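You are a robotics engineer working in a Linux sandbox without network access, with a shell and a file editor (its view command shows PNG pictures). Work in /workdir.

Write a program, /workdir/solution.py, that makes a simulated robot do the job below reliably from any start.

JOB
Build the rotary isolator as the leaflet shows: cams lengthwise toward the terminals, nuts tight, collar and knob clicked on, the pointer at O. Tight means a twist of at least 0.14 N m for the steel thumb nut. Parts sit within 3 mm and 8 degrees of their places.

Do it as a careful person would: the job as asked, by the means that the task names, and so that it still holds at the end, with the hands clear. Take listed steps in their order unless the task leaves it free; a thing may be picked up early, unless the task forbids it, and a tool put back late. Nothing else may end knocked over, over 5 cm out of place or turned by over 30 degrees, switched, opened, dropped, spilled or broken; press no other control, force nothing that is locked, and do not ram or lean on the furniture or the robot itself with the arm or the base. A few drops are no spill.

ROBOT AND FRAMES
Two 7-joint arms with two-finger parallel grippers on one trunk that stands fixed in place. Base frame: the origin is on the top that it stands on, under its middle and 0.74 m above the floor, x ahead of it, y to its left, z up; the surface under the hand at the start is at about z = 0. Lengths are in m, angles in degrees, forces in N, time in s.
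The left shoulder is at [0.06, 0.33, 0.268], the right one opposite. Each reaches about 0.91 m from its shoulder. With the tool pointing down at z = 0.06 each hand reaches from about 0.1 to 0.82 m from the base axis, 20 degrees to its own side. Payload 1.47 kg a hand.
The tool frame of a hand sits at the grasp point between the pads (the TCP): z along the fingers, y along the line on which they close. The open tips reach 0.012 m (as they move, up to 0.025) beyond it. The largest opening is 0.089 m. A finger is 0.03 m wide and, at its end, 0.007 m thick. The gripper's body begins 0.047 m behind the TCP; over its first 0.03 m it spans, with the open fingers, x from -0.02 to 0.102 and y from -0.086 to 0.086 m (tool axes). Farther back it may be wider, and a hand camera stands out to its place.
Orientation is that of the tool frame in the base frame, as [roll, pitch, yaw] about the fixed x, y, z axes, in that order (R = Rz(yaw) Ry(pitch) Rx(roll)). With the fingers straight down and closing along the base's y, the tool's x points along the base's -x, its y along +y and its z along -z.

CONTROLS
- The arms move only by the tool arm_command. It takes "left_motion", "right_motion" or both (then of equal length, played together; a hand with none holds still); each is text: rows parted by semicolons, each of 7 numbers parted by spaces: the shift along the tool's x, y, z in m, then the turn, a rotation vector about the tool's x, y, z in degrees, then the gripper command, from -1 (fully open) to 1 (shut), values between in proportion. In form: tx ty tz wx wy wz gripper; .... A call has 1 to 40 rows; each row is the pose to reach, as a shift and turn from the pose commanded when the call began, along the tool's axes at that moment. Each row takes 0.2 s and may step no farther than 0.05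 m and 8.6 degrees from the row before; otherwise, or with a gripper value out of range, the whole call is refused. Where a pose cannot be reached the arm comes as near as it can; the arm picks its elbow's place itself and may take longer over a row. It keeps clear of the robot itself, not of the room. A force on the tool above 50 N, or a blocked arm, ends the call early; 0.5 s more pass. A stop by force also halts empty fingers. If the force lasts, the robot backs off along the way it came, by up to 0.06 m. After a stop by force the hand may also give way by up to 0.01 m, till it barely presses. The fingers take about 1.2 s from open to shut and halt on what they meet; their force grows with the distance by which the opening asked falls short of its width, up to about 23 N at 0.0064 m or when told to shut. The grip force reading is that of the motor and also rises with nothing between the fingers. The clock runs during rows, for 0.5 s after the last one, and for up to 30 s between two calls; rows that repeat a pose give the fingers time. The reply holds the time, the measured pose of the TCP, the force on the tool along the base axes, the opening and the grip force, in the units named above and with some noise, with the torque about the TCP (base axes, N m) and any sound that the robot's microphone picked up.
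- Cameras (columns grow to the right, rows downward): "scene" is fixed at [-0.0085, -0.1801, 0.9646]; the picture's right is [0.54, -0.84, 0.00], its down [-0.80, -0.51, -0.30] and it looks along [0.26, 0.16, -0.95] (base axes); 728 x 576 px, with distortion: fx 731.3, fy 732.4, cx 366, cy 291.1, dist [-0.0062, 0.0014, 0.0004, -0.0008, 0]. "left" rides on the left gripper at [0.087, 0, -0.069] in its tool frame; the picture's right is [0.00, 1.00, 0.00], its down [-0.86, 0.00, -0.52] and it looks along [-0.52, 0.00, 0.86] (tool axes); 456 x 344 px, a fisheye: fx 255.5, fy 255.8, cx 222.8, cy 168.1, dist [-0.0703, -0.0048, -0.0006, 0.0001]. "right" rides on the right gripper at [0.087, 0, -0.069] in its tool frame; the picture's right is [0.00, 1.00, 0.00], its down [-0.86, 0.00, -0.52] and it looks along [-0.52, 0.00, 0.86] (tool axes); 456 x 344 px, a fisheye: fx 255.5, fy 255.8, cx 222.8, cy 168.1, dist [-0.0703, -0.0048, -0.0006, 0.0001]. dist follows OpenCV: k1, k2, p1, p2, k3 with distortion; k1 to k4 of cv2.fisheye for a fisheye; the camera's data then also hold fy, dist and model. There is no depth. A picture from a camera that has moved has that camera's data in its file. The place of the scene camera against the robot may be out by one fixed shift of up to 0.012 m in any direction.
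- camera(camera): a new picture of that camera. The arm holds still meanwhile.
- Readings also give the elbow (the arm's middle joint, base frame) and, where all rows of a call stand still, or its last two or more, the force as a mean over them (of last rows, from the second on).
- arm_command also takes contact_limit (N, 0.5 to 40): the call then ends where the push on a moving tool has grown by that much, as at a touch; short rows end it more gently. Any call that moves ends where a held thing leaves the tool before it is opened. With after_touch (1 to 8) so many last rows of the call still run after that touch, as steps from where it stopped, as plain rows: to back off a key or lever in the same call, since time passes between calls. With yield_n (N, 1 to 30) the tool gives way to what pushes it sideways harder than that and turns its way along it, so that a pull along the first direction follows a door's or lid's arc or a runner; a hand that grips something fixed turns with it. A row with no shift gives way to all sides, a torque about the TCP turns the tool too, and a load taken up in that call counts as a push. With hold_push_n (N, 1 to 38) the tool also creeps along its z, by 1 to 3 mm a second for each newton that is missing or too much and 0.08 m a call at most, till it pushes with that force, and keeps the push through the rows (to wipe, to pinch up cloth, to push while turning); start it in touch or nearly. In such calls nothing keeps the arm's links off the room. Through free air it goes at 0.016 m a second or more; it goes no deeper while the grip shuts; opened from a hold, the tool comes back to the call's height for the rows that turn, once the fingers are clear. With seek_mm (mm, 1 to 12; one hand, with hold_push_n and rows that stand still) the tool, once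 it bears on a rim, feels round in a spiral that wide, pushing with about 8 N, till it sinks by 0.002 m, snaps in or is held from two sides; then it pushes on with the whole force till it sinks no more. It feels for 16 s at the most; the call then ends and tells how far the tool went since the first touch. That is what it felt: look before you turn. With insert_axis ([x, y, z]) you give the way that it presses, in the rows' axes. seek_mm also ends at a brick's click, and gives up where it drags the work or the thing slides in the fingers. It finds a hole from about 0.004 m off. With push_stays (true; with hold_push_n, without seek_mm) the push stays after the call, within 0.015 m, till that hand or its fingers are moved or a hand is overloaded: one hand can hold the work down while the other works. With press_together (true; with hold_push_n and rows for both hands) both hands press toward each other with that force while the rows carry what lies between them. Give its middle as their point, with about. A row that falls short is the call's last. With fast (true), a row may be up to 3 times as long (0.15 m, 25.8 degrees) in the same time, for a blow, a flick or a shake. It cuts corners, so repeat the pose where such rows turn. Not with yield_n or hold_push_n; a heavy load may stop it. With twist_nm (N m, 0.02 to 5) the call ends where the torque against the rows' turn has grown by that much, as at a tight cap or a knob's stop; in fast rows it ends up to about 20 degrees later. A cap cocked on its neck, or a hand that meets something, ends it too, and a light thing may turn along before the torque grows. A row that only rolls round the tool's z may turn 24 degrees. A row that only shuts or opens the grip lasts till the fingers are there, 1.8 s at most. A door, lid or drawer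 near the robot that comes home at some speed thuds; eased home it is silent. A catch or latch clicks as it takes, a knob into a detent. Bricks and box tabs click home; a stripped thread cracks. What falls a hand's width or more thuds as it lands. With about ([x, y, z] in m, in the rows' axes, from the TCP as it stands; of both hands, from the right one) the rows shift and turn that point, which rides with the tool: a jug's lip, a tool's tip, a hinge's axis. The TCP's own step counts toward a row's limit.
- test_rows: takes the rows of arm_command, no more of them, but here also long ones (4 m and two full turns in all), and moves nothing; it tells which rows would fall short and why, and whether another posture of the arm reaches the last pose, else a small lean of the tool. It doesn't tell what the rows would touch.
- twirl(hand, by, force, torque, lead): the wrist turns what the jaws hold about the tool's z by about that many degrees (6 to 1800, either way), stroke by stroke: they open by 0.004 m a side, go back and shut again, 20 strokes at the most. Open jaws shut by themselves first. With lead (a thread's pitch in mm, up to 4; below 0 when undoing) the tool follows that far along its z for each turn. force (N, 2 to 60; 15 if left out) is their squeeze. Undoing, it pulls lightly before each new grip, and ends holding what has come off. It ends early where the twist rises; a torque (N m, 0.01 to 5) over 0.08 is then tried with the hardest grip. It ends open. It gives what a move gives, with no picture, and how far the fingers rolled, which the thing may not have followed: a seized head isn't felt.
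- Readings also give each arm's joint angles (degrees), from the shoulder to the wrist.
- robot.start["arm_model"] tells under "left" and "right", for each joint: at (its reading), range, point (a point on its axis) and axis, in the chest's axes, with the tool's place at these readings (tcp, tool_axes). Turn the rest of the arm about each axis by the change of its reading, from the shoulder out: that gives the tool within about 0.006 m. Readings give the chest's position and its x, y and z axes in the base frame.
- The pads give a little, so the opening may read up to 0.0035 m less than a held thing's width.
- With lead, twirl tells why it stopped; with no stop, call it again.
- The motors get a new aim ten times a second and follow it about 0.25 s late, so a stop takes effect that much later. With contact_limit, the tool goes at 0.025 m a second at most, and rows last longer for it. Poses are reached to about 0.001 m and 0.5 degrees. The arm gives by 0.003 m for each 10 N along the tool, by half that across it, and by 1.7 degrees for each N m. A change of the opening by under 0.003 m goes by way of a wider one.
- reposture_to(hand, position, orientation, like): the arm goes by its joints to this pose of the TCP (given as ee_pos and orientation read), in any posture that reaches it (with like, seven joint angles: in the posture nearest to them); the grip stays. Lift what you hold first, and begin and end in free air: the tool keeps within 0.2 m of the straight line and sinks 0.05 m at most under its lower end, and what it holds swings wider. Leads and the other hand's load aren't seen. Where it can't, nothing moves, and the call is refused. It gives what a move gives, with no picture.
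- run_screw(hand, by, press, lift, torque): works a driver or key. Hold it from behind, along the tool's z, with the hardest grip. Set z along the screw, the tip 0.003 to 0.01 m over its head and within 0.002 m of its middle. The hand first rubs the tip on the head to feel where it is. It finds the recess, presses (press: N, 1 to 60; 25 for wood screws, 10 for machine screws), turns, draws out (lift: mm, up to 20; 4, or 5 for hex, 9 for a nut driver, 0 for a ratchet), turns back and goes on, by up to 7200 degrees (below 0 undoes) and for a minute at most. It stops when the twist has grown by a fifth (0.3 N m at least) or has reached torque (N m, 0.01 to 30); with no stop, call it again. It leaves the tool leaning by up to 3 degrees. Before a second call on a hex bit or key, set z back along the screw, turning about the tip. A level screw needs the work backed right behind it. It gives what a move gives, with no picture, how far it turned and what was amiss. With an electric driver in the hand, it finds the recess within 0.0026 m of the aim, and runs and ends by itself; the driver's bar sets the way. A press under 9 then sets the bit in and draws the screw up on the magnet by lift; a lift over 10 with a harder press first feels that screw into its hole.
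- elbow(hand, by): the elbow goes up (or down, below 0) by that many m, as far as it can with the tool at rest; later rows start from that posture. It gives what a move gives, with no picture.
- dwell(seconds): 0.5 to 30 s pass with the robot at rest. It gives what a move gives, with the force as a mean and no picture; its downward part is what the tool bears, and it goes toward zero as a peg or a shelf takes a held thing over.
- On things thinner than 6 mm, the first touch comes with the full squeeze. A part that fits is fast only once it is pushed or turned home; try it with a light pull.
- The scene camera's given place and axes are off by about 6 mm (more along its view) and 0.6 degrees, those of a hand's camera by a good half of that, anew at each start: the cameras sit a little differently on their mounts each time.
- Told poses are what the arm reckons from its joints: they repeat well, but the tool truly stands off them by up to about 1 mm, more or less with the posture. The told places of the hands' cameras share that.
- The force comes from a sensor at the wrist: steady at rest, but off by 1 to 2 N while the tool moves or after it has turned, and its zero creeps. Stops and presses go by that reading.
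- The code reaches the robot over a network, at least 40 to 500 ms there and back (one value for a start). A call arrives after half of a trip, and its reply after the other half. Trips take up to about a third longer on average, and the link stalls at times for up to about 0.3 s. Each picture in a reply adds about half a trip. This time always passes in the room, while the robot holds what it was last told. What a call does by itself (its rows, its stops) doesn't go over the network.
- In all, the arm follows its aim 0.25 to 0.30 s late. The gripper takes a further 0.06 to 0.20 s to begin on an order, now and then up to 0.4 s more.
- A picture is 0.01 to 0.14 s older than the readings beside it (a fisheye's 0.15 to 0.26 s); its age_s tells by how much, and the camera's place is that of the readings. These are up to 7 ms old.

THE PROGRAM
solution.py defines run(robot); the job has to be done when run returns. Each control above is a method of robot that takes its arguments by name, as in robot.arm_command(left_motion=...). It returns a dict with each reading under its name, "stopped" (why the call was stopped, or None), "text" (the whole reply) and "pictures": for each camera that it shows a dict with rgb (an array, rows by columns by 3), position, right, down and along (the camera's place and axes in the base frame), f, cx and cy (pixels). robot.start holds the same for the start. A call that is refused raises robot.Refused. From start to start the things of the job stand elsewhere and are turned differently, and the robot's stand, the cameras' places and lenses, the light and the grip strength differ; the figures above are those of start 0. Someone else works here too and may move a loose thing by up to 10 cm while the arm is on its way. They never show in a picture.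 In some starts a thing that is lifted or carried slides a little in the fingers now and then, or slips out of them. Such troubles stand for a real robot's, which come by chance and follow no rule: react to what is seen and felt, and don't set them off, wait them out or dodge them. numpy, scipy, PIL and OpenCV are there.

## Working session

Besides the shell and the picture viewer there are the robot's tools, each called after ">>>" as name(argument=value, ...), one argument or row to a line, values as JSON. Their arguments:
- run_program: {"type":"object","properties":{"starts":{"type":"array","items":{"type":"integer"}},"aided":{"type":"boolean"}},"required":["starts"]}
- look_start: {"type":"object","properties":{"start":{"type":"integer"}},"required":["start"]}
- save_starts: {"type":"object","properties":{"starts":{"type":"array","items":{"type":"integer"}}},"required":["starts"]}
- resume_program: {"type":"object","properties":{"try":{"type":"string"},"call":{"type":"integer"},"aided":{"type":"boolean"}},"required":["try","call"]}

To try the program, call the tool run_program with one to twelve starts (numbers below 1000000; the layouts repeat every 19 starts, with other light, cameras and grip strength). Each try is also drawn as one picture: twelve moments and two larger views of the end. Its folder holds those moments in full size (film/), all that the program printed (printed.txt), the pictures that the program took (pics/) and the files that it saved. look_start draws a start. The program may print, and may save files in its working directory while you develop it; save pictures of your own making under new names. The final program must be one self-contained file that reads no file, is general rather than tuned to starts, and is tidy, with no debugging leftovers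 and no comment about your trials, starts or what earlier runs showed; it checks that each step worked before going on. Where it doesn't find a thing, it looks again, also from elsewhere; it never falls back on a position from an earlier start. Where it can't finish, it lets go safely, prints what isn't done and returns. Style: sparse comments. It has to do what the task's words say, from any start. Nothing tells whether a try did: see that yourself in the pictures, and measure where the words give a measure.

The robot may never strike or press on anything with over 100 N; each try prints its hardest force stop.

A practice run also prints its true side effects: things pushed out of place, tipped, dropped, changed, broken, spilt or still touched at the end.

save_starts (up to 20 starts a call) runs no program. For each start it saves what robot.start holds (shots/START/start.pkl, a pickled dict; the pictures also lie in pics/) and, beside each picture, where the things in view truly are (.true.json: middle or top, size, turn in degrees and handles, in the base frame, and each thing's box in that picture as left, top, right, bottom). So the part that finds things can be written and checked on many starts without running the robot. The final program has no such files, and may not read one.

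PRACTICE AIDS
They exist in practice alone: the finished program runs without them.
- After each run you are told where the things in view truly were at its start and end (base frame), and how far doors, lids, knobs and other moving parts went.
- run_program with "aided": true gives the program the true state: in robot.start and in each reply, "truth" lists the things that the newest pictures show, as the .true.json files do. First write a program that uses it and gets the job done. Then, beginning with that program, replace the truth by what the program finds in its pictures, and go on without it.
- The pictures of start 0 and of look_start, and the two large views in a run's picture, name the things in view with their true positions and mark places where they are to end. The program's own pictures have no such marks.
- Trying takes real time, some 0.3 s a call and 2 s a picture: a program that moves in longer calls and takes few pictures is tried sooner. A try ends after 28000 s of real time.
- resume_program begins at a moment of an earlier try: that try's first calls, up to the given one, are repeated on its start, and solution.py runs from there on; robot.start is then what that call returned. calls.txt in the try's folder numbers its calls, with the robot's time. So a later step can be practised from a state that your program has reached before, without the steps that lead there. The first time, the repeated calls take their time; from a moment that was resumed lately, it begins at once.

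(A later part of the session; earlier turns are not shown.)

```bash
cd /workdir/dev; cat a_head.py b_shapes.py c_view.py d_parts.py
```

```text
"""Builds the rotary isolator, finding the parts with the hand cameras.

Lengths are in metres and angles in degrees unless a name or comment says otherwise.
A part's pose is (x, y, z of its underside, yaw, roll, pitch).
"""
import re
from itertools import product

import cv2
import numpy as np
from scipy.spatial import cKDTree
from scipy.spatial.transform import Rotation

MM = 0.001
UP = np.array([0.0, 0.0, 1.0])


def wrap(angle, period=360.0):
    return (angle + period / 2) % period - period / 2


def unit(angle):
    return np.array([np.cos(np.radians(angle)), np.sin(np.radians(angle)), 0.0])


def bearing(vector):
    return np.degrees(np.arctan2(vector[1], vector[0]))


def distance(a, b):
    return float(np.hypot(a[0] - b[0], a[1] - b[1]))


def turn(yaw, roll=0.0, pitch=0.0):
    return Rotation.from_euler("xyz", [roll, pitch, yaw], degrees=True).as_matrix()


def placed(points, pose):
    return points @ turn(*pose[3:]).T + pose[:3]


def finger_reach(gap):
    """How far the fingertips stand beyond the TCP: they swing forward as they close."""
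    return np.sqrt(0.055 ** 2 - (gap / 2 - 0.009) ** 2) - 0.0299


# ---------------------------------------------------------------- shapes (drawn in mm)

def oval(width, length=None, at=(0, 0)):
    a = np.linspace(0, 2 * np.pi, 48, endpoint=False)
    return np.c_[width / 2 * np.cos(a), (length or width) / 2 * np.sin(a)] + at


def mirrored(quarter):
    q = np.array(quarter, float)
    return np.vstack([q, q[::-1] * [-1, 1], -q, q[::-1] * [1, -1]])


def box(width, length):
    return mirrored([(width / 2, length / 2)])


def along(loop, step):
    """Evenly spaced points on a closed outline, and its direction at each."""
    closed = np.vstack([loop, loop[:1]])
    run = np.r_[0, np.cumsum(np.linalg.norm(np.diff(closed, axis=0), axis=1))]
    count = max(12, 4 * int(run[-1] / step / 4))
    s = (np.arange(count) + 0.5) / count * run[-1]
    points = np.c_[np.interp(s, run, closed[:, 0]), np.interp(s, run, closed[:, 1])]
    side = np.diff(closed, axis=0)[np.searchsorted(run, s) - 1]
    return points, side / np.linalg.norm(side, axis=1, keepdims=True)


class Slab:
    """An outline with holes, extruded between two heights; `edges` names those that show."""
    GRAIN, HALF = 0.25 * MM, 300

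    def __init__(self, outline, foot, top, holes=(), edges="top foot"):
        self.loops = [np.array(loop, float) * MM for loop in (outline, *holes)]
        self.foot, self.top, self.edges = foot * MM, top * MM, edges
        mask = np.zeros((2 * self.HALF + 1,) * 2, np.uint8)
        cv2.fillPoly(mask, [np.int32(16 * (loop / self.GRAIN + self.HALF)) for loop in self.loops], 1, shift=4)
        self.depth = self.GRAIN * (cv2.distanceTransform(mask, cv2.DIST_L2, 5)
                                   - cv2.distanceTransform(1 - mask, cv2.DIST_L2, 5))

    def inside(self, points):
        """How far points lie inside the outline; negative outside."""
        cell = np.clip(np.rint(points[..., :2] / self.GRAIN).astype(int) + self.HALF, 0, 2 * self.HALF)
        return self.depth[cell[..., 1], cell[..., 0]]

    def hides(self, points, eye):
        low = np.maximum(points[:, 2] + 0.5 * MM, self.foot)
        levels = low[:, None] + np.linspace(0, 1, 24) * (self.top - low)[:, None]
        ray = eye - points
        crossings = points[:, None] + ((levels - points[:, 2:]) / ray[:, 2:])[..., None] * ray[:, None]
        return (low < self.top) & (self.inside(crossings).max(axis=1) > 0.5 * MM)


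class Shape:
    """Stacked slabs. `period` is the turn that leaves the first one the same, 0 if it is round.

    `marks` are painted spots that tell its way round, with the colour weights that pick them out.
    """

    def __init__(self, slabs, period, marks=None):
        self.slabs, self.face, self.period, self.marks = slabs, slabs[0], period, marks
        self.height = max(slab.top for slab in slabs)
        self.radius = max(np.linalg.norm(slab.loops[0], axis=1).max() for slab in slabs)
        rims = [(loop, slab.top) for slab in slabs if "top" in slab.edges for loop in slab.loops]
        tops = len(rims)
        rims += [(slab.loops[0], slab.foot) for slab in slabs if "foot" in slab.edges]
        traced = [(*along(loop, max(0.8 * MM, self.radius / 40)), z) for loop, z in rims]
        self.points = np.vstack([np.c_[p, np.full(len(p), z)] for p, _, z in traced])
        self.tangents = np.vstack([np.c_[t, np.zeros(len(t))] for _, t, _ in traced])
        self.worth = np.concatenate([np.full(len(p), 1 if i < tops else 0.4) for i, (p, _, _) in enumerate(traced)])
        self.hull = np.vstack([np.c_[p, np.full(len(p), slab.top)]
                               for slab in slabs for p in along(slab.loops[0], 3 * MM)[:1]])
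        grid = np.mgrid[-1:1:45j, -1:1:45j].reshape(2, -1).T * self.radius
        grid = grid[self.face.inside(grid) > 1.4 * MM]
        self.face_points = np.c_[grid, np.full(len(grid), self.face.top)]

    def covers(self, points, pose, margin):
        local = (points - pose[:3]) @ turn(*pose[3:])
        return (self.face.inside(local) > -margin) | (np.linalg.norm(local[..., :2], axis=-1) < 16 * MM)

    def hides(self, points, pose, eye):
        back = turn(*pose[3:])
        points, eye = (points - pose[:3]) @ back, (eye - pose[:3]) @ back
        return np.any([slab.hides(points, eye) for slab in self.slabs], axis=0)


# ---------------------------------------------------------------- pictures

def camera_on_tool(picture, tool_at, tool_axes):
    """The given place (m) and rotation vector (rad) of a hand's camera in its tool frame."""
    axes = tool_axes.T @ np.array([picture["right"], picture["down"], picture["along"]], float).T
    return np.r_[(picture["position"] - tool_at) @ tool_axes, Rotation.from_matrix(axes).as_rotvec()]


class View:
    """A hand camera's picture; `mount` is where the camera sits on the tool."""

    def __init__(self, picture, tool_at, tool_axes, gap, mount):
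        self.lens = picture
        self.tool_at, self.tool_axes, self.gap = tool_at, tool_axes, gap
        self.rgb = cv2.GaussianBlur(np.float32(picture["rgb"]), (0, 0), 0.6)
        self.remount(mount)
        hues = chroma(self.rgb[::4, ::4]).reshape(-1, 2)
        hues = hues[(np.abs(hues[:, 1]) < 0.3) & (self.rgb[::4, ::4, 1].ravel() > 40)]
        self.mat = np.median(hues[hues[:, 0] > np.percentile(hues[:, 0], 90) - 0.08], axis=0)

    def foreign(self, colours):
        """0 for the colour of the mat, 1 for any other."""
        away = np.linalg.norm((chroma(colours) - self.mat) * [1, 0.35], axis=-1)
        return np.clip((away - 0.06) / 0.07, 0, 1)

    def remount(self, mount):
        self.eye = self.tool_at + self.tool_axes @ mount[:3]
        self.axes = self.tool_axes @ Rotation.from_rotvec(mount[3:]).as_matrix()

    def project(self, points):
        q = (points - self.eye) @ self.axes
        off_axis = np.hypot(q[..., 0], q[..., 1]) + 1e-12
        angle = np.minimum(np.arctan2(off_axis, q[..., 2]), 1.5)
        scale = angle * np.polyval([*self.lens["dist"][3::-1], 1], angle ** 2) / off_axis
        return np.stack([self.lens["cx"] + self.lens["f"] * scale * q[..., 0],
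                         self.lens["cy"] + self.lens["fy"] * scale * q[..., 1]], axis=-1)

    def sample(self, pixels):
        grid = np.float32(pixels).reshape(len(pixels), -1, 2)
        colours = cv2.remap(self.rgb, grid, None, cv2.INTER_CUBIC, borderMode=cv2.BORDER_REPLICATE)
        return colours.reshape(*pixels.shape[:-1], 3)

    def shows(self, points):
        """Which points lie in the picture and are not behind the hand itself."""
        pixels = self.project(points)
        rows, columns = self.rgb.shape[:2]
        seen = ((pixels > 4) & (pixels < [columns - 5, rows - 5])).all(axis=-1)
        seen &= np.hypot(pixels[..., 0] - self.lens["cx"], pixels[..., 1] - self.lens["cy"]) < 0.87 * self.lens["f"]
        p = (points - self.tool_at) @ self.tool_axes
        eye = (self.eye - self.tool_at) @ self.tool_axes
        tip, pad = finger_reach(self.gap), self.gap / 2
        blocks = [((-0.045, -0.1, -0.2), (0.045, 0.1, -0.042))]
        for half, near, far, end in ((0.0165, 0.0003, 0.009, 0.001), (0.0165, 0.0003, 0.015, -0.008),
                                     (0.018, -0.002, 0.021, -0.037), (0.018, 0.0, 0.045, -0.048)):
            blocks += [((-half, pad + near, -0.1), (half, pad + far, tip + end)),
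                       ((-half, -pad - far, -0.1), (half, -pad - near, tip + end))]
        step = 1 / (p - eye + 1e-12)
        for low, high in blocks:
            a, b = (low - eye) * step, (high - eye) * step
            enter, leave = np.minimum(a, b).max(axis=-1), np.maximum(a, b).min(axis=-1)
            seen &= ~((enter < leave) & (enter < 1) & (leave > 0))
        return seen

    def visible(self, shape, pose, points, others=()):
        world = placed(points, pose)
        seen = self.shows(world)
        for blocker, where in ((shape, pose), *others):
            seen &= ~blocker.hides(world, where, self.eye)
        return seen

    def edges(self, points, tangents, reach):
        """The strongest colour step within `reach` pixels across each edge point."""
        pixels = self.project(points)
        side = self.project(points + 0.1 * MM * tangents) - pixels
        side /= np.linalg.norm(side, axis=1, keepdims=True) + 1e-12
        across = side[:, ::-1] * [1, -1]
        s = np.arange(-reach - 1, reach + 1.01, 0.25)
        line = pixels[:, None] + s[:, None] * across[:, None]
        profile = sum(self.sample(line + k * side[:, None]) for k in (-1, 0, 1)) / 3
        steps = profile[:, 4:] - profile[:, :-4]
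        steps = np.hypot(np.linalg.norm(steps, axis=2), steps @ [-1.0, 2.0, -1.0])
        steps /= np.sqrt(np.maximum(profile[:, 2:-2].mean(axis=2), 0) / 100 + 0.1)
        s = s[3:-3]
        before, here, after = steps[:, :-2], steps[:, 1:-1], steps[:, 2:]
        peaks = here * ((here >= before) & (here > after)) * np.exp(-0.5 * (s / reach) ** 2)
        row, best = np.arange(len(points)), peaks.argmax(axis=1)
        a, b, c = before[row, best], here[row, best], after[row, best]
        offset = s[best] + 0.25 * np.clip(0.5 * (a - c) / np.minimum(a - 2 * b + c, -1e-6), -1, 1)
        weight = np.clip((b - 4) / 12, 0, 1) * (peaks[row, best] > 0)
        return pixels + offset[:, None] * across, across, weight


def fit(shape, views, pose, slack, reaches=(4, 2.5, 1.5), others=(), mount=None):
    """Moves a pose (and a camera mount, in place) till the shape's edges lie on those seen.

    `slack` is how far each of the pose's six numbers is expected to be off; 0 holds it.
    Returns the pose and the share of its visible edges that were found.
    """
    slack = np.array([*slack, *([5 * MM] * 3 + [0.01] * 3 if mount is not None else [])], float)
    if not (shape.period or shape.marks):
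        slack[3] = 0
    start = np.array([*pose, *(mount if mount is not None else [])], float)
    free = np.flatnonzero(slack)
    found = []

    def unpack(change):
        state = start.copy()
        state[free] += change * slack[free]
        if mount is not None:
            for view in views:
                view.remount(state[6:])
        return state

    def misses(change):
        at = unpack(change)[:6]
        return np.concatenate([((view.project(placed(shape.points[seen], at)) - target) * across).sum(axis=1)
                               for view, seen, target, across, _ in found])

    change = np.zeros(len(free))
    for reach in reaches:
        at, found = unpack(change)[:6], []
        for view in views:
            seen = view.visible(shape, at, shape.points, others)
            if seen.sum() >= 8:
                tangents = shape.tangents[seen] @ turn(*at[3:]).T
                found.append((view, seen, *view.edges(placed(shape.points[seen], at), tangents, reach)))
        if not found:
            return start[:6], 0.0
        worth = np.concatenate([shape.worth[seen] for _, seen, *_ in found])
        strength = np.concatenate([entry[4] for entry in found])
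        for _ in range(4):
            miss = misses(change)
            slope = np.array([(misses(change + 1e-4 * e) - miss) / 1e-4 for e in np.eye(len(free))]).T
            w = worth * strength / (1 + (miss / (0.3 * reach)) ** 2) ** 2
            change -= np.linalg.solve(slope.T @ (slope * w[:, None]) + np.eye(len(free)), slope.T @ (w * miss) + change)
    hits = np.exp(-0.5 * (misses(change) / 0.6) ** 2) * np.minimum(1, 2 * strength)
    state = unpack(change)
    if mount is not None:
        mount[:] = state[6:]
    return state[:6], float(hits @ worth / max(worth.sum(), 0.25 * shape.worth.sum()))


# ---------------------------------------------------------------- the kit

STUD_SPAN = 38
SPINDLE_FOOT = 4 * MM
CROSS = mirrored([(46.8, 5), (42.7, 9.3), (27, 13), (27, 24), (24, 27)])
STUD_HOLES = [oval(6, at=(x, 0)) for x in (-STUD_SPAN, STUD_SPAN)]
STUDS = [Slab(oval(8, at=(x, 0)), 20, 79, edges="") for x in (-STUD_SPAN, STUD_SPAN)]

BASE = Shape([Slab(box(129, 83.5), 0, 3.5, edges="top"), Slab(CROSS, 3.5, 20, [oval(21)]), *STUDS], 180)
STAND = Shape([Slab(box(36, 36), 0, 21.5)], 90)
SPINDLE = Shape([Slab(box(7.7, 7.7), 0, 84)], 90)
SPINDLE_IN_STAND = Shape([STAND.face, Slab(box(7.7, 7.7), 21.5, 88, edges="top")], 90)
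CAM = Shape([Slab(oval(18.5, 27), 0, 14.3, [box(7.7, 7.7)])], 180)
WAFER = Shape([Slab(CROSS, 0, 14, [oval(30.7), *STUD_HOLES])], 180)
PLATE = Shape([Slab(CROSS, 0, 8, [oval(16.2), *STUD_HOLES], edges="top")], 180)
BUSH = Shape([Slab(oval(22), 8, 15, [oval(11.3)], edges="top"), Slab(oval(16), 0, 8, edges="")], 0)
NUT = Shape([Slab(oval(22.2), 0, 14, [oval(5.3)], edges="top")], 0)
COLLAR = Shape([Slab(mirrored([(26, 26.5), (24.5, 28)]), 0, 9.3, [oval(21.8)]),
                Slab(oval(50), 9.3, 21.3, [oval(44)], edges="top")], 180,
               marks=([(0, 23.5, 21.3), (23.5, 0, 21.3)], (-1, 0, 0)))
KNOB = Shape([Slab(oval(43), 0, 11.3),
              Slab([(6.6, -19.5), (6.6, 10.6), (0, 21), (-6.6, 10.6), (-6.6, -19.5)], 11.3, 30.8, edges="top")], 0,
             marks=([(-2, 11, 30.8), (2, 11, 30.8), (0, 15, 30.8)], (0, 0.5, 0.5)))

ANY, NEUTRAL = (-9, 9), (-0.35, 0.35)


class Kind:
    """A kind of part: its colour against the mat, and how it is gripped.

    A grip is (x, y, direction along the pads, width) on the part, in mm, with the tips `tips` mm
    above its underside. The first grip is the one to fit it with; the others only serve to fetch it.
    """

    def __init__(self, name, shape, match, light=ANY, green=ANY, warm=NEUTRAL, patchy=9, tips=5, grips=()):
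        self.name, self.shape, self.match = name, shape, match
        self.colour = np.array([light, green, warm, (0, patchy)])
        self.tips, self.grips = tips * MM, grips

    def has_colour(self, colour):
        return bool(((self.colour[:, 0] <= colour) & (colour <= self.colour[:, 1])).all())


CROSS_GRIPS = [(0, 0, 0, 54), (10, 0, 0, 54), (-10, 0, 0, 54), (0, 31, 90, 54), (0, -31, 90, 54)]
KINDS = {kind.name: kind for kind in (
    Kind("base", BASE, 0.6),
    Kind("spindle", SPINDLE_IN_STAND, 0.5, green=(-0.25, 0), warm=(0.4, 1), tips=50, grips=[(0, 0, 0, 8)]),
    Kind("cam", CAM, 0.72, light=(0.2, 9), grips=[(0, 0, 90, 18.5), (0, 0, 0, 27), (0, 0, 50, 23), (0, 0, 130, 23)]),
    Kind("brown wafer", WAFER, 0.55, green=(-0.4, -0.08), warm=(0.4, 1.15), grips=CROSS_GRIPS),
    Kind("black wafer", WAFER, 0.55, light=(-9, -0.2), grips=CROSS_GRIPS),
    Kind("grey wafer", WAFER, 0.55, light=(-0.2, 9), grips=CROSS_GRIPS),
    Kind("top plate", PLATE, 0.6, patchy=0.25, tips=2, grips=CROSS_GRIPS),
    Kind("bush", BUSH, 0.72, green=(-0.12, 0.5), warm=(0.35, 2.5), tips=8.5, grips=[(0, 0, 0, 22)]),
    Kind("nut", NUT, 0.72, patchy=0.2, grips=[(0, 0, 0, 22)]),
    Kind("collar", COLLAR, 0.45, green=(-0.35, 0.5), warm=(0.5, 9), tips=3, grips=[(0, 0, 0, 56), (0, 0, 90, 52)]),
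    Kind("knob", KNOB, 0.45, green=(-9, -0.42), warm=(0.6, 9), tips=15, grips=[(0, -2, 90, 13)]))}
```

```bash
cd /workdir/dev; cat d_find.py e_arm.py
```

```text
# ---------------------------------------------------------------- finding things

def chroma(colours):
    """Greenness and warmth, which shadows leave alone."""
    r, g, b = np.moveaxis(np.log(np.maximum(colours, 0) + 8), -1, 0)
    return np.stack([g - (r + b) / 2, r - b], axis=-1)


class Overhead:
    """A picture redrawn as seen from straight above."""
    STEP, LEVEL, HALF = 1.5 * MM, 13 * MM, 50

    def __init__(self, view, centre, reach):
        self.view = view
        a = np.arange(-reach, reach, self.STEP)
        self.grid = np.stack(np.broadcast_arrays(centre[0] + a[:, None], centre[1] + a, self.LEVEL), axis=-1)
        self.seen = view.shows(self.grid)
        self.seen &= np.linalg.norm(self.grid - view.eye, axis=2) < 1.9 * view.eye[2]
        colours = view.sample(view.project(self.grid))
        self.foreign = np.float32(view.foreign(colours))
        layers = np.dstack([np.log(np.maximum(colours.mean(axis=2), 0) + 20), 0.7 * self.foreign])
        dx, dy = np.gradient(layers, axis=(0, 1))
        inner = cv2.erode(np.uint8(self.seen), np.ones((3, 3)))
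        norm = inner / ((dx * dx + dy * dy).sum(axis=2) + 0.005)
        self.fields = cv2.GaussianBlur(np.float32(np.dstack([
            (dy * dy - dx * dx).sum(axis=2) * norm, -2 * (dx * dy).sum(axis=2) * norm,
            (self.foreign - 0.5) * self.seen])), (0, 0), 0.7)

    def template(self, slab, yaw):
        half = int((np.linalg.norm(slab.loops[0], axis=1).max() + 10 * MM) / self.STEP)
        spin = turn(yaw)[:2, :2]
        depth = slab.inside(np.moveaxis(np.mgrid[-half:half + 1, -half:half + 1], 0, -1) * self.STEP @ spin)
        inner, outer = depth > MM, (depth < -4 * MM) & (depth > -9 * MM)
        kernel = np.zeros((*depth.shape, 3), np.float32)
        kernel[..., 2] = 0.5 * (inner / inner.sum() - outer / outer.sum())
        points, sides = (np.vstack(v) @ spin.T for v in zip(*(along(loop, MM) for loop in slab.loops)))
        doubled = np.c_[sides[:, 0] ** 2 - sides[:, 1] ** 2, 2 * sides[:, 0] * sides[:, 1], np.zeros(len(sides))]
        np.add.at(kernel, tuple(np.rint(points / self.STEP).astype(int).T + half), 0.7 * doubled / len(points))
        return kernel, half

    def candidates(self, shape, least):
        """The likeliest poses of a shape that lies flat, and how well it matches there."""
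        yaws = np.arange(0, shape.period, 10) if shape.period else [0]
        scores = []
        for yaw in yaws:
            kernel, half = self.template(shape.face, yaw)
            padded = cv2.copyMakeBorder(self.fields, half, half, half, half, cv2.BORDER_CONSTANT)
            scores.append(cv2.matchTemplate(padded, kernel, cv2.TM_CCORR))
        best, poses = np.max(scores, axis=0), []
        for _ in range(8):
            cell = np.unravel_index(best.argmax(), best.shape)
            if best[cell] < least:
                break
            ray = self.grid[cell] - self.view.eye
            spot = self.view.eye + ray * (shape.face.top - self.view.eye[2]) / ray[2]
            poses.append((np.array([*spot[:2], 0, yaws[np.argmax([s[cell] for s in scores])], 0, 0]), best[cell]))
            best[np.linalg.norm(self.grid - self.grid[cell], axis=2) < shape.radius] = 0
        return poses


def tint(view, shape, pose):
    """The face's brightness, greenness, warmth and patchiness; NaN unless it lies in plain view on the mat."""
    face = shape.face_points[view.visible(shape, pose, shape.face_points)]
    ring = placed(np.c_[oval(2 * shape.radius + 14 * MM), np.zeros(48)], pose)
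    ring = ring[view.shows(ring) & ~shape.hides(ring, pose, view.eye)]
    if len(face) < 10 or len(ring) < 16 or view.shows(placed(shape.points, pose)).mean() < 0.85:
        return np.full(4, np.nan)
    colours = view.sample(view.project(placed(face, pose)))
    colour = np.median(colours, axis=0)
    patchy = np.percentile(np.linalg.norm(chroma(colours) - chroma(colour), axis=1), 96)
    around = view.sample(view.project(ring))
    mat = around[view.foreign(around) < 0.5]
    if len(mat) < 0.45 * len(around):
        return np.full(4, np.nan)
    light = np.log((colour.mean() + 8) / (np.median(mat.mean(axis=1)) + 8))
    return np.array([light, *(chroma(colour) - view.mat), patchy])


def mark_strength(view, shape, pose):
    marks, weights = shape.marks
    spots = placed(np.array(marks) * MM, pose)
    strength = np.log(view.sample(view.project(spots)).clip(0) + 8) @ weights
    return strength.mean() if view.shows(spots).all() else -9.0


FLAT = (5 * MM, 5 * MM, 0, 8, 0, 0)


def refine(view, shape, pose):
    """Fits a candidate; on glossy marked parts its outline may be that of the foot or of the top."""
    if not shape.marks:
        return fit(shape, [view], pose, FLAT)
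    fits = []
    for drop in (0.0, 0.5 * shape.face.top, shape.face.top):
        spot = pose[:2] + (pose[:2] - view.eye[:2]) * drop / (view.eye[2] - shape.face.top)
        turned = [np.array([*spot, 0, pose[3] + by, 0, 0]) for by in range(0, 360, 90 if shape.period else 12)]
        fits += [fit(shape, [view], p, FLAT) for p in sorted(turned, key=lambda p: -mark_strength(view, shape, p))[:2]]
    return max(fits, key=lambda found: found[1] + 0.5 * mark_strength(view, shape, found[0]))


class Thing:
    def __init__(self, kind, pose, quality):
        self.kind, self.shape, self.pose, self.quality = kind, kind.shape, pose, quality

    def overlaps(self, other):
        return any(a.shape.covers(b.pose[:3], a.pose, 5 * MM) for a, b in ((self, other), (other, self)))


def recognise(overhead, kinds):
    view, found = overhead.view, []
    for shape in dict.fromkeys(kind.shape for kind in kinds):
        alike = [kind for kind in kinds if kind.shape is shape]
        for rough, match in overhead.candidates(shape, alike[0].match):
            if any(kind.has_colour(tint(view, shape, rough)) for kind in alike):
                pose, score = refine(view, shape, rough)
                colour = tint(view, shape, pose)
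                found += [Thing(kind, pose, match + score) for kind in alike
                          if score > 0.42 and kind.has_colour(colour)]
    things = []
    for thing in sorted(found, key=lambda t: -t.quality - 20 * t.shape.radius * (t.shape.radius > 20 * MM)):
        if not any(thing.overlaps(other) for other in things):
            things.append(thing)
    return things


# The robot's own mast and the bracket at its foot.
MAST = np.vstack([np.mgrid[-0.1:0.071:0.01, -0.03:0.031:0.01, 0.12:0.13].reshape(3, -1).T,
                  np.c_[oval(0.05), np.full(48, 0.3)]])


class Bench:
    """What lies where: loose things, fixed ones, and where bare mat has been seen."""
    CELL = 4 * MM

    def __init__(self):
        self.loose, self.fixed, self.last_place = [], [], {}
        self.cells = np.moveaxis(np.mgrid[-0.12:0.72:self.CELL, -0.64:0.64:self.CELL, 0:1], 0, -1)[:, :, 0]
        self.bare = np.zeros(self.cells.shape[:2], bool)

    def scan(self, view, centre, reach, kinds):
        near = view.shows(self.cells) & (np.linalg.norm(self.cells - view.eye, axis=2) < 2.3 * view.eye[2])
        self.bare |= near & (view.foreign(view.sample(view.project(self.cells))) < 0.3)
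        self.loose = [thing for thing in self.loose if not self.has_gone(thing, view)]
        for new in recognise(Overhead(view, centre, reach), kinds):
            spot = new.pose[None, :3] + new.shape.face.top * UP
            if any(shape.covers(spot, pose, 0)[0] or shape.hides(spot, pose, view.eye)[0] for shape, pose in self.fixed):
                continue
            rivals = [old for old in self.loose if old.overlaps(new)]
            if all(old.kind is new.kind or old.quality < new.quality + 0.1 for old in rivals):
                self.loose = [old for old in self.loose if old not in rivals] + [new]
                self.last_place[new.kind] = new.pose

    @staticmethod
    def has_gone(thing, view):
        face = placed(thing.shape.face_points, thing.pose)
        plain = view.shows(face).all() and distance(thing.pose, view.eye) < 1.2 * view.eye[2]
        return plain and view.foreign(view.sample(view.project(face))).mean() < 0.25

    def best(self, kind):
        return max((thing for thing in self.loose if thing.kind is kind), key=lambda t: t.quality, default=None)

    def obstacles(self, but=None):
        """Points on everything but one thing; whatever is unknown is taken to rise steeply from its rim."""
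        known = self.fixed + [(thing.shape, thing.pose) for thing in self.loose]
        unknown = ~self.bare
        for shape, pose in known:
            unknown &= ~shape.covers(self.cells, pose, 12 * MM)
        inward = self.CELL * cv2.distanceTransform(np.uint8(unknown), cv2.DIST_L2, 3)[unknown]
        rest = np.c_[self.cells[unknown][:, :2], 5 * MM + 1.9 * inward][inward < 0.09]
        hulls = [placed(shape.hull, pose) for shape, pose in known if not (but and pose is but.pose)]
        return np.vstack([MAST, rest, *hulls])


# ---------------------------------------------------------------- arms

FULL_GAP = 0.0889
TRAVEL_Z = 0.145
WRIST_RANGE = 160.0
THREAD_PITCH = 1 * MM


class Trouble(Exception):
    """A step did not work."""


class Halted(Trouble):
    """A move through free air did not arrive."""


def tool_axes(heading, lean=0.0):
    """`heading` is the side the hand camera is on; `lean` tips the hand toward it."""
    return turn(heading, 0.0, lean) @ np.diag([1.0, -1.0, -1.0])


def station(point, heading, z=None, lean=0.0):
    return np.array([point[0], point[1], point[2] if z is None else z, heading, lean])


def raised(stop, z):
    return station(stop, stop[3], z, stop[4])


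def room(stop, opening, obstacles):
    """How near the hand comes to any obstacle on its way down to a station."""
    p = (obstacles - stop[:3]) @ tool_axes(*stop[3:])
    tip, pad = finger_reach(opening), opening / 2
    blocks = ((-0.016, 0.016, pad + 0.008, tip), (-0.016, 0.016, pad + 0.015, tip - 0.008),
              (-0.018, 0.018, pad + 0.022, tip - 0.035), (-0.022, 0.022, max(pad + 0.045, 0.062), tip - 0.046),
              (-0.04, 0.108, 0.045, -0.046))
    gaps = [np.linalg.norm(np.maximum(0, [np.maximum(back - p[:, 0], p[:, 0] - front), np.abs(p[:, 1]) - side,
                                          p[:, 2] - end]), axis=0) for back, front, side, end in blocks]
    return float(np.min(gaps, initial=1.0))


class Arm:
    """One arm. Rows count from the commanded pose, so that is kept track of as `aim`."""

    def __init__(self, robot, name):
        self.robot, self.name = robot, name
        self.side = 1 if name == "left" else -1
        self.shoulder = np.add(robot.start["arm_model"][name]["point"][0], robot.start["chest position"])
        self.parked = False
        self.snapped = False
        self.read(robot.start)
        self.opening = self.gap
        self.mount = camera_on_tool(robot.start["pictures"][name], self.at, self.axes)

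    def read(self, reply):
        self.reply = reply
        self.at = np.array(reply[self.name + "_ee_pos"], float)
        self.axes = Rotation.from_euler("xyz", reply[self.name + "_orientation"], degrees=True).as_matrix()
        self.gap = reply[self.name + "_finger_gap"]
        self.force = np.array(reply[self.name + "_ft_force"], float)
        self.aim, self.aim_axes = self.at, self.axes
        for sound in re.findall("snap|click|pop", " ".join(re.findall("heard.*", reply["text"]))):
            self.snapped = sound != "pop"
        return reply

    @property
    def heading(self):
        return bearing(self.axes[:, 0])

    @property
    def here(self):
        return station(self.aim, bearing(self.aim_axes[:, 0]), lean=-np.degrees(np.arcsin(self.aim_axes[2, 0])))

    def outward(self, point):
        return bearing(np.subtract(point[:2], self.shoulder[:2]))

    def wrist(self, stop):
        return wrap(stop[3] - self.outward(stop))

    def trace(self, path, stride, swing):
        """Stations along a path; it curves round the shoulder and keeps the wrist off its stop."""
        stops = [np.array([distance(s, self.shoulder), self.outward(s), s[2], self.wrist(s), s[4]])
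                 for s in (self.here, *path)]
        steps = []
        for a, b in zip(stops, stops[1:]):
            radial, around, rise, twist, tip = b - a
            length = np.linalg.norm([radial, np.radians(around) * max(a[0], b[0]), rise])
            count = int(max(length / stride, np.hypot(around + twist, tip) / swing)) + 1
            steps += [station(self.shoulder + r * unit(angle), angle + wrist, z, lean)
                      for r, angle, z, wrist, lean in np.linspace(a, b, count + 1)[1:]]
        return steps

    def motion(self, steps, opening):
        grip = np.clip(1 - 2 * opening / FULL_GAP, -1, 1)
        rows = [(*((stop[:3] - self.aim) @ self.aim_axes),
                 *Rotation.from_matrix(self.aim_axes.T @ tool_axes(*stop[3:])).as_rotvec(degrees=True), grip)
                for stop in steps]
        return {self.name + "_motion": ";".join(" ".join("%.5f" % v for v in row) for row in rows)}

    def call(self, control, **arguments):
        self.parked = False
        return self.read(getattr(self.robot, control)(**arguments))

    def play(self, steps, correct=0.0, **options):
        """Runs rows and tells why they stopped. The next rows make up for `correct` of a small miss."""
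        stopped = self.call("arm_command", **self.motion(steps, self.opening), **options)["stopped"]
        if not stopped or "row's line" in stopped:
            miss = self.at - steps[-1][:3]
            kept = (np.abs(miss) < 1.5 * MM) | (np.abs(self.force) > 4)
            kept[2] &= not stopped
            self.aim = self.at - (1 - correct) * miss * kept
            askew = Rotation.from_matrix(self.axes.T @ tool_axes(*steps[-1][3:])).as_rotvec()
            askew *= (1 - correct) * (np.abs(askew) < 0.015)
            self.aim_axes = self.axes @ Rotation.from_rotvec(askew).as_matrix()
        return stopped

    def reaches(self, path, opening):
        if any(abs(self.wrist(stop)) > WRIST_RANGE for stop in path):
            return False
        try:
            return "short" not in self.robot.test_rows(**self.motion(self.trace(path, 0.15, 45.0), opening))["text"]
        except self.robot.Refused:
            return False

    def go(self, *path, opening=None, within=3 * MM):
        """Moves through free air and comes to rest."""
        self.opening = self.opening if opening is None else opening
        for _ in range(3):
            steps = self.trace(path, 0.045, 8.0)
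            steps += steps[-1:] * 2
            for first in range(0, len(steps), 40):
                if self.play(steps[first:first + 40], correct=0.5):
                    raise Halted("the %s hand was stopped on its way" % self.name)
            path = path[-1:]
            if np.linalg.norm(self.at - path[0][:3]) < within:
                return
        if np.linalg.norm(self.at - path[0][:3]) > max(within, 3 * MM):
            raise Halted("the %s hand fell short" % self.name)

    def feel(self, stop, limit, stride=3 * MM):
        """Moves straight to a station, unless the push grows by `limit`; tells whether it did."""
        count = min(40, int(np.linalg.norm(stop[:3] - self.aim) / stride) + 1)
        steps = [station(point, stop[3], lean=stop[4]) for point in np.linspace(self.aim, stop[:3], count + 1)[1:]]
        return bool(self.play(steps, contact_limit=limit))

    def rise(self, z=TRAVEL_Z):
        if self.at[2] < z - 3 * MM:
            self.go(raised(self.here, z), within=10 * MM)

    def grip(self, opening):
        self.opening = opening
        self.play([self.here])

    def twirl(self, by, torque):
        reply = self.call("twirl", hand=self.name, by=float(by), lead=THREAD_PITCH / MM, torque=torque)
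        self.opening = self.gap
        return reply

    def look(self):
        picture = self.robot.camera(camera=self.name)["pictures"][self.name]
        return View(picture, self.at, self.axes, self.gap, self.mount)

    def park(self):
        """Goes out of the other arm's way and takes up the plain, elbow-up posture."""
        if self.parked:
            return
        home = station((self.shoulder[0] + 0.22, self.shoulder[1] + self.side * 0.09, 0.28), -self.side * 70)
        if self.at[2] < 0.25:
            self.go(home, within=10 * MM)
        plain = [-22, -50, 0, 148, 0, 82, -92]
        if np.abs(np.subtract(self.reply[self.name + "_joint angles"], plain)).max() > 6:
            angles = Rotation.from_matrix(tool_axes(home[3])).as_euler("xyz", degrees=True)
            self.call("reposture_to", hand=self.name, position=home[:3].tolist(), orientation=angles.tolist(), like=plain)
        self.parked = True
```

```bash
cd /workdir/dev; cat f_job.py
```

```text
# ---------------------------------------------------------------- the job

class Again(Trouble):
    """The part has to be taken afresh."""


class Hold:
    """Where a part sits in the hand, and how far it has slid toward the tips since it was taken."""

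    def __init__(self, arm, kind, shape, pose):
        self.arm, self.kind, self.shape = arm, kind, shape
        self.offset, self.spin = (pose[:3] - arm.at) @ arm.axes, arm.axes.T @ turn(*pose[3:])
        self.facing, self.gap = arm.heading - pose[3], arm.gap
        self.lean = np.degrees(np.arctan2(-self.spin[0, 2], -self.spin[2, 2]))
        self.slide, self.first_sight = 0.0, None

    def pose(self):
        roll, pitch, yaw = Rotation.from_matrix(self.arm.axes @ self.spin).as_euler("xyz", degrees=True)
        return np.array([*(self.arm.at + self.arm.axes @ self.offset - self.slide * UP), yaw, roll, pitch])

    def station(self, pose):
        heading = pose[3] + self.facing
        point = pose[:3] + self.slide * UP - tool_axes(heading, self.lean) @ self.offset
        return station(point, heading, lean=self.lean)

    def memorise(self):
        """Notes how the camera sees the part while it is still where it was gripped."""
        expected = self.pose()
        pose = fit(self.shape, [self.arm.look()], expected, (1 * MM, 1 * MM, 1 * MM, 2, 2, 2), (2.5, 1.5))[0]
        self.first_sight = (pose[:3] - expected[:3]) @ self.arm.axes, pose[3:] - expected[3:]

    def watch(self, others=()):
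        """Measures the slide anew, and tells whether the part still sits level and firm."""
        view, (shift, twist) = self.arm.look(), self.first_sight
        expected = self.pose() + [*(self.arm.axes @ shift), *twist]
        fits = [fit(self.shape, [view], expected - [0, 0, by * MM, 0, 0, 0], (0, 0, 2 * MM, 0, 0, 0), (2.5, 1.5), others)
                for by in (0, 2.5, 5, 7.5, 10, 12.5, -2.5)]
        pose = max(fits, key=lambda found: found[1] - 8 * abs(found[0][2] - expected[2]))[0]
        tilted, score = fit(self.shape, [view], pose, (0.5 * MM, 0.5 * MM, 1 * MM, 2, 4, 4), (2.5, 1.5), others)
        if score > 0.4 and abs(expected[2] - pose[2]) > 1.2 * MM:
            self.slide += expected[2] - pose[2]
        return score > 0.35 and np.abs(tilted - pose)[4:].max() < 5


class Grasp:
    def __init__(self, arm, kind, grip, flip, lean):
        self.arm, self.kind, self.grip, self.flip, self.lean = arm, kind, grip, flip, lean
        self.width = grip[3] * MM
        self.opening = self.width + 15 * MM
        self.fetch = lean > 0 or grip != kind.grips[0]

    def station(self, pose):
        heading = pose[3] + self.grip[2] + self.flip
        corner = 15 * MM * np.sin(np.radians(self.lean))
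        tips = max(self.kind.tips, max(self.kind.tips - 3 * MM, 2 * MM) + corner)
        middle = placed(np.array([self.grip[0] * MM, self.grip[1] * MM, tips]), pose)
        return station(middle - finger_reach(self.width) * tool_axes(heading, self.lean)[:, 2], heading, lean=self.lean)


# Per step: the part, its seat along the studs' line and its height there, and the height where it first meets a post.
STEPS = [("spindle", 0, 8, 20), ("cam", 0, 20, 92), ("brown wafer", 0, 20, 78), ("cam", 0, 34, 92),
         ("black wafer", 0, 34, 78), ("cam", 0, 48, 92), ("grey wafer", 0, 48, 78), ("top plate", 0, 62, 78),
         ("bush", 0, 62, 92), ("nut", STUD_SPAN, 70, 78), ("nut", -STUD_SPAN, 70, 78),
         ("collar", 0, 70, 92), ("knob", 0, 81.3, 92)]

# Offsets to try when a part lands on a rim, in mm along and across the pads.
PROBES = [(0, 0), (1.2, 0), (-1.2, 0), (0, 1.2), (0, -1.2), (1.4, 1.4), (-1.4, 1.4), (-1.4, -1.4), (1.4, -1.4),
          (2.7, 0), (-2.7, 0)]

THREAD_START = 75.8 * MM
TIGHT, FINAL_TWIST = 0.16, 0.21  # N m

# Places for the left hand to look from, as (x, y, z, heading, lean); mirrored for the right.
LOOKOUTS = [(0.30, 0.38, 0.22, 0, 0), (0.22, 0.16, 0.22, 0, 0), (0.19, 0.10, 0.21, -125, 10),
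            (0.42, 0.30, 0.22, -160, 10), (0.36, 0.06, 0.22, 180, 10)]
MORE_LOOKOUTS = [(0.44, 0.14, 0.20, 180, 5), (0.21, 0.0, 0.24, -90, 5), (0.40, 0.44, 0.20, -120, 5),
                 (0.24, 0.46, 0.20, -60, 5), (0.33, 0.25, 0.24, -90, 5), (0.13, 0.10, 0.20, -30, 5),
                 (0.22, 0.06, 0.22, -160, 10)]


class Job:
    def __init__(self, robot):
        self.robot = robot
        self.arms = [Arm(robot, "right"), Arm(robot, "left")]
        self.bench = Bench()
        self.wanted = [name for name, *_ in STEPS]
        self.base = {}
        self.hold = None

    def use(self, arm):
        for other in self.arms:
            if other is not arm:
                other.park()
        return arm

    def kinds(self):
        return [KINDS[name] for name in dict.fromkeys(self.wanted)]

    # ---- looking

    def view_from(self, arm, lookout):
        x, y, z, heading, lean = lookout
        stop = station((x, arm.side * y, z), arm.side * heading, lean=lean)
        if not self.use(arm).reaches([stop], FULL_GAP):
            return None
        arm.go(stop, opening=FULL_GAP, within=10 * MM)
        return arm.look()

    def scan(self, view, kinds):
        if view:
            self.bench.scan(view, view.eye - 0.06 * view.tool_axes[:, 0], 0.28, kinds)

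    def find(self, kind):
        last = self.bench.last_place.get(kind, np.array([0.3, 0.0]))
        places = [(arm, lookout) for lookout in LOOKOUTS + MORE_LOOKOUTS for arm in self.arms]
        places.sort(key=lambda p: distance(last, (p[1][0], p[0].side * p[1][1])) + 0.1 * (p[0].side * last[1] < 0))
        while not self.bench.best(kind):
            if not places:
                raise Trouble("the %s was not found" % kind.name)
            self.scan(self.view_from(*places.pop(0)), self.kinds() + [kind] * (kind.name == "base"))
        return self.bench.best(kind)

    def calibrate(self, arm, rough):
        """Finds the base as this arm reckons it, and how its camera sits, from views all round it."""
        views = []
        for heading, back in ((180, 0.025), (90, 0.05), (0, 0), (-90, 0)):
            stop = station(rough[:3] - back * unit(180), -arm.side * heading, 0.13)
            if self.use(arm).reaches([stop], FULL_GAP):
                arm.go(stop, opening=FULL_GAP)
                views.append(arm.look())
        pose, score = fit(BASE, views, rough, (0.01, 0.01, 0, 3, 0, 0), (8, 5, 3, 2, 1.5, 1.5), mount=arm.mount)
        if len(views) < 3 or score < 0.5:
            raise Trouble("the base was not seen clearly")
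        return max((pose, pose + [0, 0, 0, 180, 0, 0]), key=lambda p: self.lettering(views, p))

    @staticmethod
    def lettering(views, pose):
        """How much print shows where the base has its FRONT label."""
        line = placed(np.c_[np.linspace(-10, 10, 41), np.full(41, -35.5), np.full(41, 3.5)] * MM, pose)
        return np.mean([np.abs(np.diff(np.log(view.sample(view.project(line))[:, 1].clip(0) + 8))).mean()
                        for view in views if view.shows(line).all() and not BASE.hides(line, pose, view.eye).any()]
                       or [0])

    def survey(self):
        for arm in self.arms:
            arm.park()
        for arm in self.arms[::-1]:
            views = [view for view in [self.view_from(arm, lookout) for lookout in LOOKOUTS] if view]
            if not self.base:
                self.scan(views[-1], [KINDS["base"]])
                rough = self.find(KINDS["base"]).pose
            rough = self.base[arm] = self.calibrate(arm, rough)
            self.bench.loose = [thing for thing in self.bench.loose if thing.kind.name != "base"]
            self.bench.fixed = [(BASE, rough)]
            for view in views:
                view.remount(arm.mount)
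                self.scan(view, self.kinds())

    # ---- picking up and putting down

    def plan(self, thing, refused):
        obstacles = self.bench.obstacles(but=thing)
        obstacles = obstacles[np.linalg.norm(obstacles[:, :2] - thing.pose[:2], axis=1) < 0.17]
        step = 90 if thing.kind.name == "spindle" else 180 if thing.shape.period or thing.shape.marks else 15
        options = []
        for arm, grip, flip, lean in product(self.arms, thing.kind.grips, range(0, 360, step), (0, 6, 12, 18)):
            grasp = Grasp(arm, thing.kind, grip, flip, lean)
            stop = grasp.station(thing.pose)
            stretch = distance(stop[:3] + 0.3 * np.sin(np.radians(lean)) * unit(stop[3]), arm.shoulder)
            across = -arm.side * stop[1]
            if stretch < 0.17 or across > 0.15 or abs(arm.wrist(stop)) > WRIST_RANGE:
                continue
            if grasp.fetch and thing.kind.name == "spindle":
                continue
            spare = room(stop, grasp.opening, obstacles)
            cost = (5 * grasp.fetch + 0.1 * lean + 10 * max(0, across + 0.03) + abs(arm.wrist(stop)) / 200
                    + 60 * max(0, 0.21 - stretch) + 300 * max(0, 0.012 - spare) + 10 * (spare < 2 * MM)
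                    + 0.3 * arm.parked + 8 * sum(a is arm and np.allclose(s, stop, atol=0.01) for a, s in refused))
            options.append((cost, grasp, stop))
        for _, grasp, stop in sorted(options, key=lambda option: option[0])[:60]:
            nearer = stop - [*(6 * MM * unit(grasp.arm.outward(stop))), 0, 0]
            if self.use(grasp.arm).reaches([raised(stop, TRAVEL_Z), stop, nearer], grasp.opening):
                return grasp
        raise Trouble("the %s is out of reach" % thing.kind.name)

    def confirm(self, thing, view):
        """Finds a thing again from above, as it may have been moved; None unless it lies as it did."""
        self.bench.loose.remove(thing)
        self.bench.scan(view, thing.pose, 0.17, self.kinds())
        if not any(thing.overlaps(other) for other in self.bench.loose):
            pose, score = fit(thing.shape, [view], thing.pose, FLAT)
            if score > 0.6:
                self.bench.loose.append(Thing(thing.kind, pose, thing.quality))
        period = 360 if thing.shape.marks else thing.shape.period
        for new in self.bench.loose:
            turned = wrap(new.pose[3] - thing.pose[3], period) if period else 0
            if new.kind is thing.kind and distance(new.pose, thing.pose) < 15 * MM and abs(turned) < 12:
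                new.pose[3] = thing.pose[3] + turned
                return new
        return None

    def grab(self, thing, grasp):
        """One attempt to take a part from where it lies; tells whether the hand has it."""
        arm = grasp.arm
        arm.go(raised(grasp.station(thing.pose), TRAVEL_Z), opening=FULL_GAP)
        above = arm.look()
        thing = self.confirm(thing, above)
        if thing is None or not arm.reaches([grasp.station(thing.pose)], grasp.opening):
            return False
        arm.go(raised(grasp.station(thing.pose), thing.shape.height + 0.034), opening=max(grasp.opening, 0.06))
        close = arm.look()
        pose, score = fit(thing.shape, [close], thing.pose, FLAT)
        if score < 0.4 or distance(pose, thing.pose) > 4 * MM:
            self.bench.loose.remove(thing)
            return False
        pose = fit(thing.shape, [above, close], pose, (2 * MM, 2 * MM, 0.5 * MM, 3, 0, 0), (2, 1.5))[0]
        pose[2] = 0
        stop = grasp.station(pose)
        arm.go(raised(stop, thing.shape.height + 0.029), opening=grasp.opening)
        if arm.feel(stop, 5, 4 * MM) or np.linalg.norm(arm.at - stop[:3]) > 2.5 * MM:
            return False
        arm.grip(0)
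        if abs(arm.gap - grasp.width) > (5 if grasp.fetch else 2.5) * MM:
            arm.grip(grasp.opening)
            return False
        self.take(grasp, thing, pose)
        return True

    def take(self, grasp, thing, pose):
        """Notes a gripped part, which the jaws have centred and squared."""
        arm, shape = grasp.arm, thing.shape
        self.bench.loose.remove(thing)
        if shape is SPINDLE_IN_STAND:
            self.bench.fixed.append((STAND, pose.copy()))
            shape, pose[2] = SPINDLE, SPINDLE_FOOT
        pose[:3] += arm.axes[:, 1] * ((arm.at - grasp.station(pose)[:3]) @ arm.axes[:, 1])
        if shape is not CAM:
            pose[3] = arm.heading - grasp.grip[2] - grasp.flip
        self.hold = Hold(arm, thing.kind, shape, pose)
        self.hold.memorise()

    def check_grip(self):
        hold, arm = self.hold, self.hold.arm
        if arm.gap < hold.gap - 4 * MM:
            self.bench.last_place[hold.kind] = hold.pose()
            self.hold = None
            arm.rise()
            arm.go(raised(arm.here, 0.19), opening=FULL_GAP, within=10 * MM)
            self.scan(arm.look(), self.kinds())
            raise Again("the %s slipped out of the fingers" % hold.kind.name)

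    def carry(self, *path, within=3 * MM):
        try:
            self.hold.arm.go(*path, within=within)
        except Halted:
            self.hold.arm.grip(0)
            self.check_grip()
            raise
        self.check_grip()

    def travel_z(self):
        return max(TRAVEL_Z, 0.112 + self.hold.offset[2] + self.hold.slide)

    def release(self, arm, slack):
        arm.grip(arm.gap + slack)
        self.hold = None
        arm.rise(max(TRAVEL_Z, arm.at[2] + 0.03))

    def put_down(self):
        """Sets the part in the hand on bare mat where it is easy to take again."""
        hold, arm = self.hold, self.hold.arm
        obstacles = self.bench.obstacles()
        spots = np.array([(x, arm.side * y, 0) for x in np.arange(0.14, 0.45, 0.015) for y in np.arange(-0.05, 0.45, 0.015)])
        spots = spots[[distance(s, arm.shoulder) > 0.245 and np.hypot(*s[:2]) > 0.17 for s in spots]]
        free = cKDTree(obstacles[:, :2]).query(spots[:, :2])[0] - hold.shape.radius
        merit = np.minimum(free, 0.045) - 0.03 * np.linalg.norm(spots[:, :2] - arm.at[:2], axis=1)
        for spot, twist in product(spots[np.argsort(-merit)[:12]], (0, 45, -45, 90, -90)):
            stop = hold.station(np.array([*spot, arm.outward(spot) + twist - hold.facing]))
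            path = [raised(stop, self.travel_z()), raised(stop, stop[2] + 0.025)]
            if room(stop, hold.gap + 8 * MM, obstacles) < 6 * MM or not arm.reaches(path + [stop], hold.gap):
                continue
            self.carry(*path, within=8 * MM)
            arm.feel(raised(stop, stop[2] - 2 * MM), 3, 2 * MM)
            self.check_grip()
            pose = hold.pose() * [1, 1, 0, 1, 0, 0]
            self.bench.loose.append(Thing(hold.kind, pose, 2.5))
            self.bench.last_place[hold.kind] = pose
            return self.release(arm, 14 * MM)
        raise Trouble("there is no room to put the %s down" % hold.kind.name)

    def put_back_spindle(self):
        hold = self.hold
        stand = next(pose for shape, pose in self.bench.fixed if shape is STAND)
        seat = stand + [0, 0, SPINDLE_FOOT, 90 * round(wrap(hold.pose()[3] - stand[3]) / 90), 0, 0]
        stop = hold.station(seat)
        self.carry(raised(stop, self.travel_z()), raised(stop, stop[2] + STAND.height), within=0.7 * MM)
        self.work_down(seat)
        self.bench.fixed = [entry for entry in self.bench.fixed if entry[0] is not STAND]
        self.bench.loose.append(Thing(hold.kind, stand, 2.5))
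        self.release(hold.arm, 8 * MM)

    def let_go(self):
        """Puts away whatever is in the hand."""
        if self.hold:
            self.carry(raised(self.hold.arm.here, self.travel_z()))
            self.put_back_spindle() if self.hold.shape is SPINDLE else self.put_down()

    def pick(self, kind):
        refused = []
        for _ in range(12):
            thing = self.find(kind)
            grasp = self.plan(thing, refused)
            attempt = (grasp.arm, grasp.station(thing.pose))
            try:
                held = self.grab(thing, grasp)
            except Halted:
                held = False
            if not held:
                refused.append(attempt)
                grasp.arm.rise()
            elif grasp.fetch:
                self.let_go()
            else:
                return self.carry(raised(grasp.arm.here, self.travel_z()))
        raise Trouble("the %s could not be picked up" % kind.name)

    # ---- fitting

    def seat_for(self, across, height):
        """The part's pose on the base, the way round that suits the wrist."""
        hold, base = self.hold, self.base[self.hold.arm]
        point = placed(np.array([across, 0, height]) * MM, base)
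        if hold.shape.marks:
            yaws = [base[3]]
        elif hold.shape is SPINDLE:
            yaws = [base[3] + by - hold.facing for by in (90, 270)]
        elif hold.shape.period:
            yaws = [base[3], base[3] + 180]
        else:
            yaws = [base[3] + by - hold.facing for by in (0, 180)]
        yaw = min(yaws, key=lambda y: abs(hold.arm.wrist(hold.station(np.array([*point, y])))))
        return np.array([*point, yaw, 0, 0])

    def work_down(self, seat, slack=2.5 * MM, force=8):
        """Lowers the part to a pose; where it lands on a rim, it is lifted and tried a little to one side."""
        hold, arm = self.hold, self.hold.arm
        centre, probe, level, probes = seat, seat, np.inf, []
        arm.snapped = False
        arm.feel(hold.station(seat), min(force, 6), 2 * MM)
        while True:
            self.check_grip()
            if arm.snapped or hold.pose()[2] < seat[2] + slack:
                return
            if arm.at[2] < level - 2 * MM:
                centre, level, probes = probe, arm.at[2], list(PROBES)
                hold.watch(self.bench.fixed)
                continue
            if not probes:
                raise Again("the %s did not go on" % hold.kind.name)
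            probe = centre + [*(turn(arm.heading) @ [*probes.pop(0), 0] * MM), 0, 0, 0]
            arm.play([raised(stop, arm.at[2] + 2.5 * MM) for stop in (arm.here, hold.station(probe))])
            arm.feel(hold.station(probe), force, 1 * MM)

    def click(self, seat):
        arm = self.hold.arm
        self.work_down(seat, force=12)
        for force in (6, 14, 20):
            arm.feel(raised(arm.here, arm.at[2] - 10 * MM), force, 1 * MM)
            if arm.snapped:
                return
        raise Again("the %s did not click on" % self.hold.kind.name)

    def screw(self, seat):
        """Starts a nut on its stud and runs it down till it is tight."""
        hold, arm = self.hold, self.hold.arm
        self.work_down(seat + [0, 0, THREAD_START - 1.5 * MM - seat[2], 0, 0, 0], slack=2.7 * MM, force=4)
        self.hold = None
        left = 360 * (THREAD_START - seat[2]) / THREAD_PITCH
        if hold.slide > 2 * MM:
            left -= arm.twirl(150, TIGHT)["fingers rolled"]
            arm.feel(raised(arm.here, arm.at[2] - hold.slide), 3, 1 * MM)
        for twist in (TIGHT,) * 5 + (0.145,):
            reply = arm.twirl(np.clip(left + 270, 180, 1800), twist)
            left -= reply["fingers rolled"]
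            if "rose to the torque" in (reply["stopped"] or "") and left < 720:
                arm.twirl(60, FINAL_TWIST)
                return
        raise Trouble("a nut did not come tight")

    def insert(self, seat, entry):
        hold, arm = self.hold, self.hold.arm
        self.carry(raised(hold.station(seat), self.travel_z()))
        if not hold.watch():
            raise Again("the %s turned in the fingers" % hold.kind.name)
        stop = hold.station(seat)
        self.carry(raised(stop, stop[2] + entry - seat[2] + 5 * MM), within=0.7 * MM)
        if hold.shape is NUT:
            self.screw(seat)
        elif hold.shape.marks:
            self.click(seat)
        else:
            # Any lower, and the fingers' links would come down on the studs.
            short = 0.031 + finger_reach(hold.gap) - stop[2] if hold.shape is CAM else 0
            self.work_down(seat + [0, 0, max(0.5 * MM, short), 0, 0, 0])
        self.release(arm, 6 * MM)

    def is_seated(self, arm, shape, seat):
        for twist in (0, 60, -60):
            if twist:
                stop = station(seat, arm.outward(seat) + twist, TRAVEL_Z + 0.015)
                arm.go(stop, opening=FULL_GAP)
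            pose, score = fit(shape, [arm.look()], seat, (1 * MM, 1 * MM, 3 * MM, 3, 0, 0), others=self.bench.fixed)
            if score > (0.42 if shape is KNOB else 0.5) and np.linalg.norm(pose[:3] - seat[:3]) < 3 * MM:
                return True
        return False

    def fit_part(self, name, across, height, entry):
        for _ in range(8):
            try:
                self.let_go()
                self.pick(KINDS[name])
                arm, shape, seat = self.hold.arm, self.hold.shape, self.seat_for(across, height)
                self.insert(seat, entry * MM)
            except (Again, Halted) as setback:
                print("Trying again: %s." % setback)
                continue
            if not self.is_seated(arm, shape, seat):
                raise Trouble("the %s is not seen in its place" % name)
            self.bench.fixed.append((shape, seat))
            return
        raise Trouble("the %s could not be fitted" % name)

    def build(self):
        self.survey()
        for step in STEPS[-len(self.wanted):]:
            self.fit_part(*step)
            self.wanted.pop(0)

    def clear_hands(self):
        for action in (self.let_go, *(arm.rise for arm in self.arms), *(arm.park for arm in self.arms)):
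            try:
                action()
            except (Trouble, self.robot.Refused) as trouble:
                print("While clearing the hands: %s." % trouble)


def run(robot):
    job = Job(robot)
    try:
        job.build()
        print("The isolator is built.")
    except (Trouble, robot.Refused) as trouble:
        print("Stopped: %s. Not done: %s." % (trouble, ", ".join(job.wanted)))
    job.clear_hands()
```

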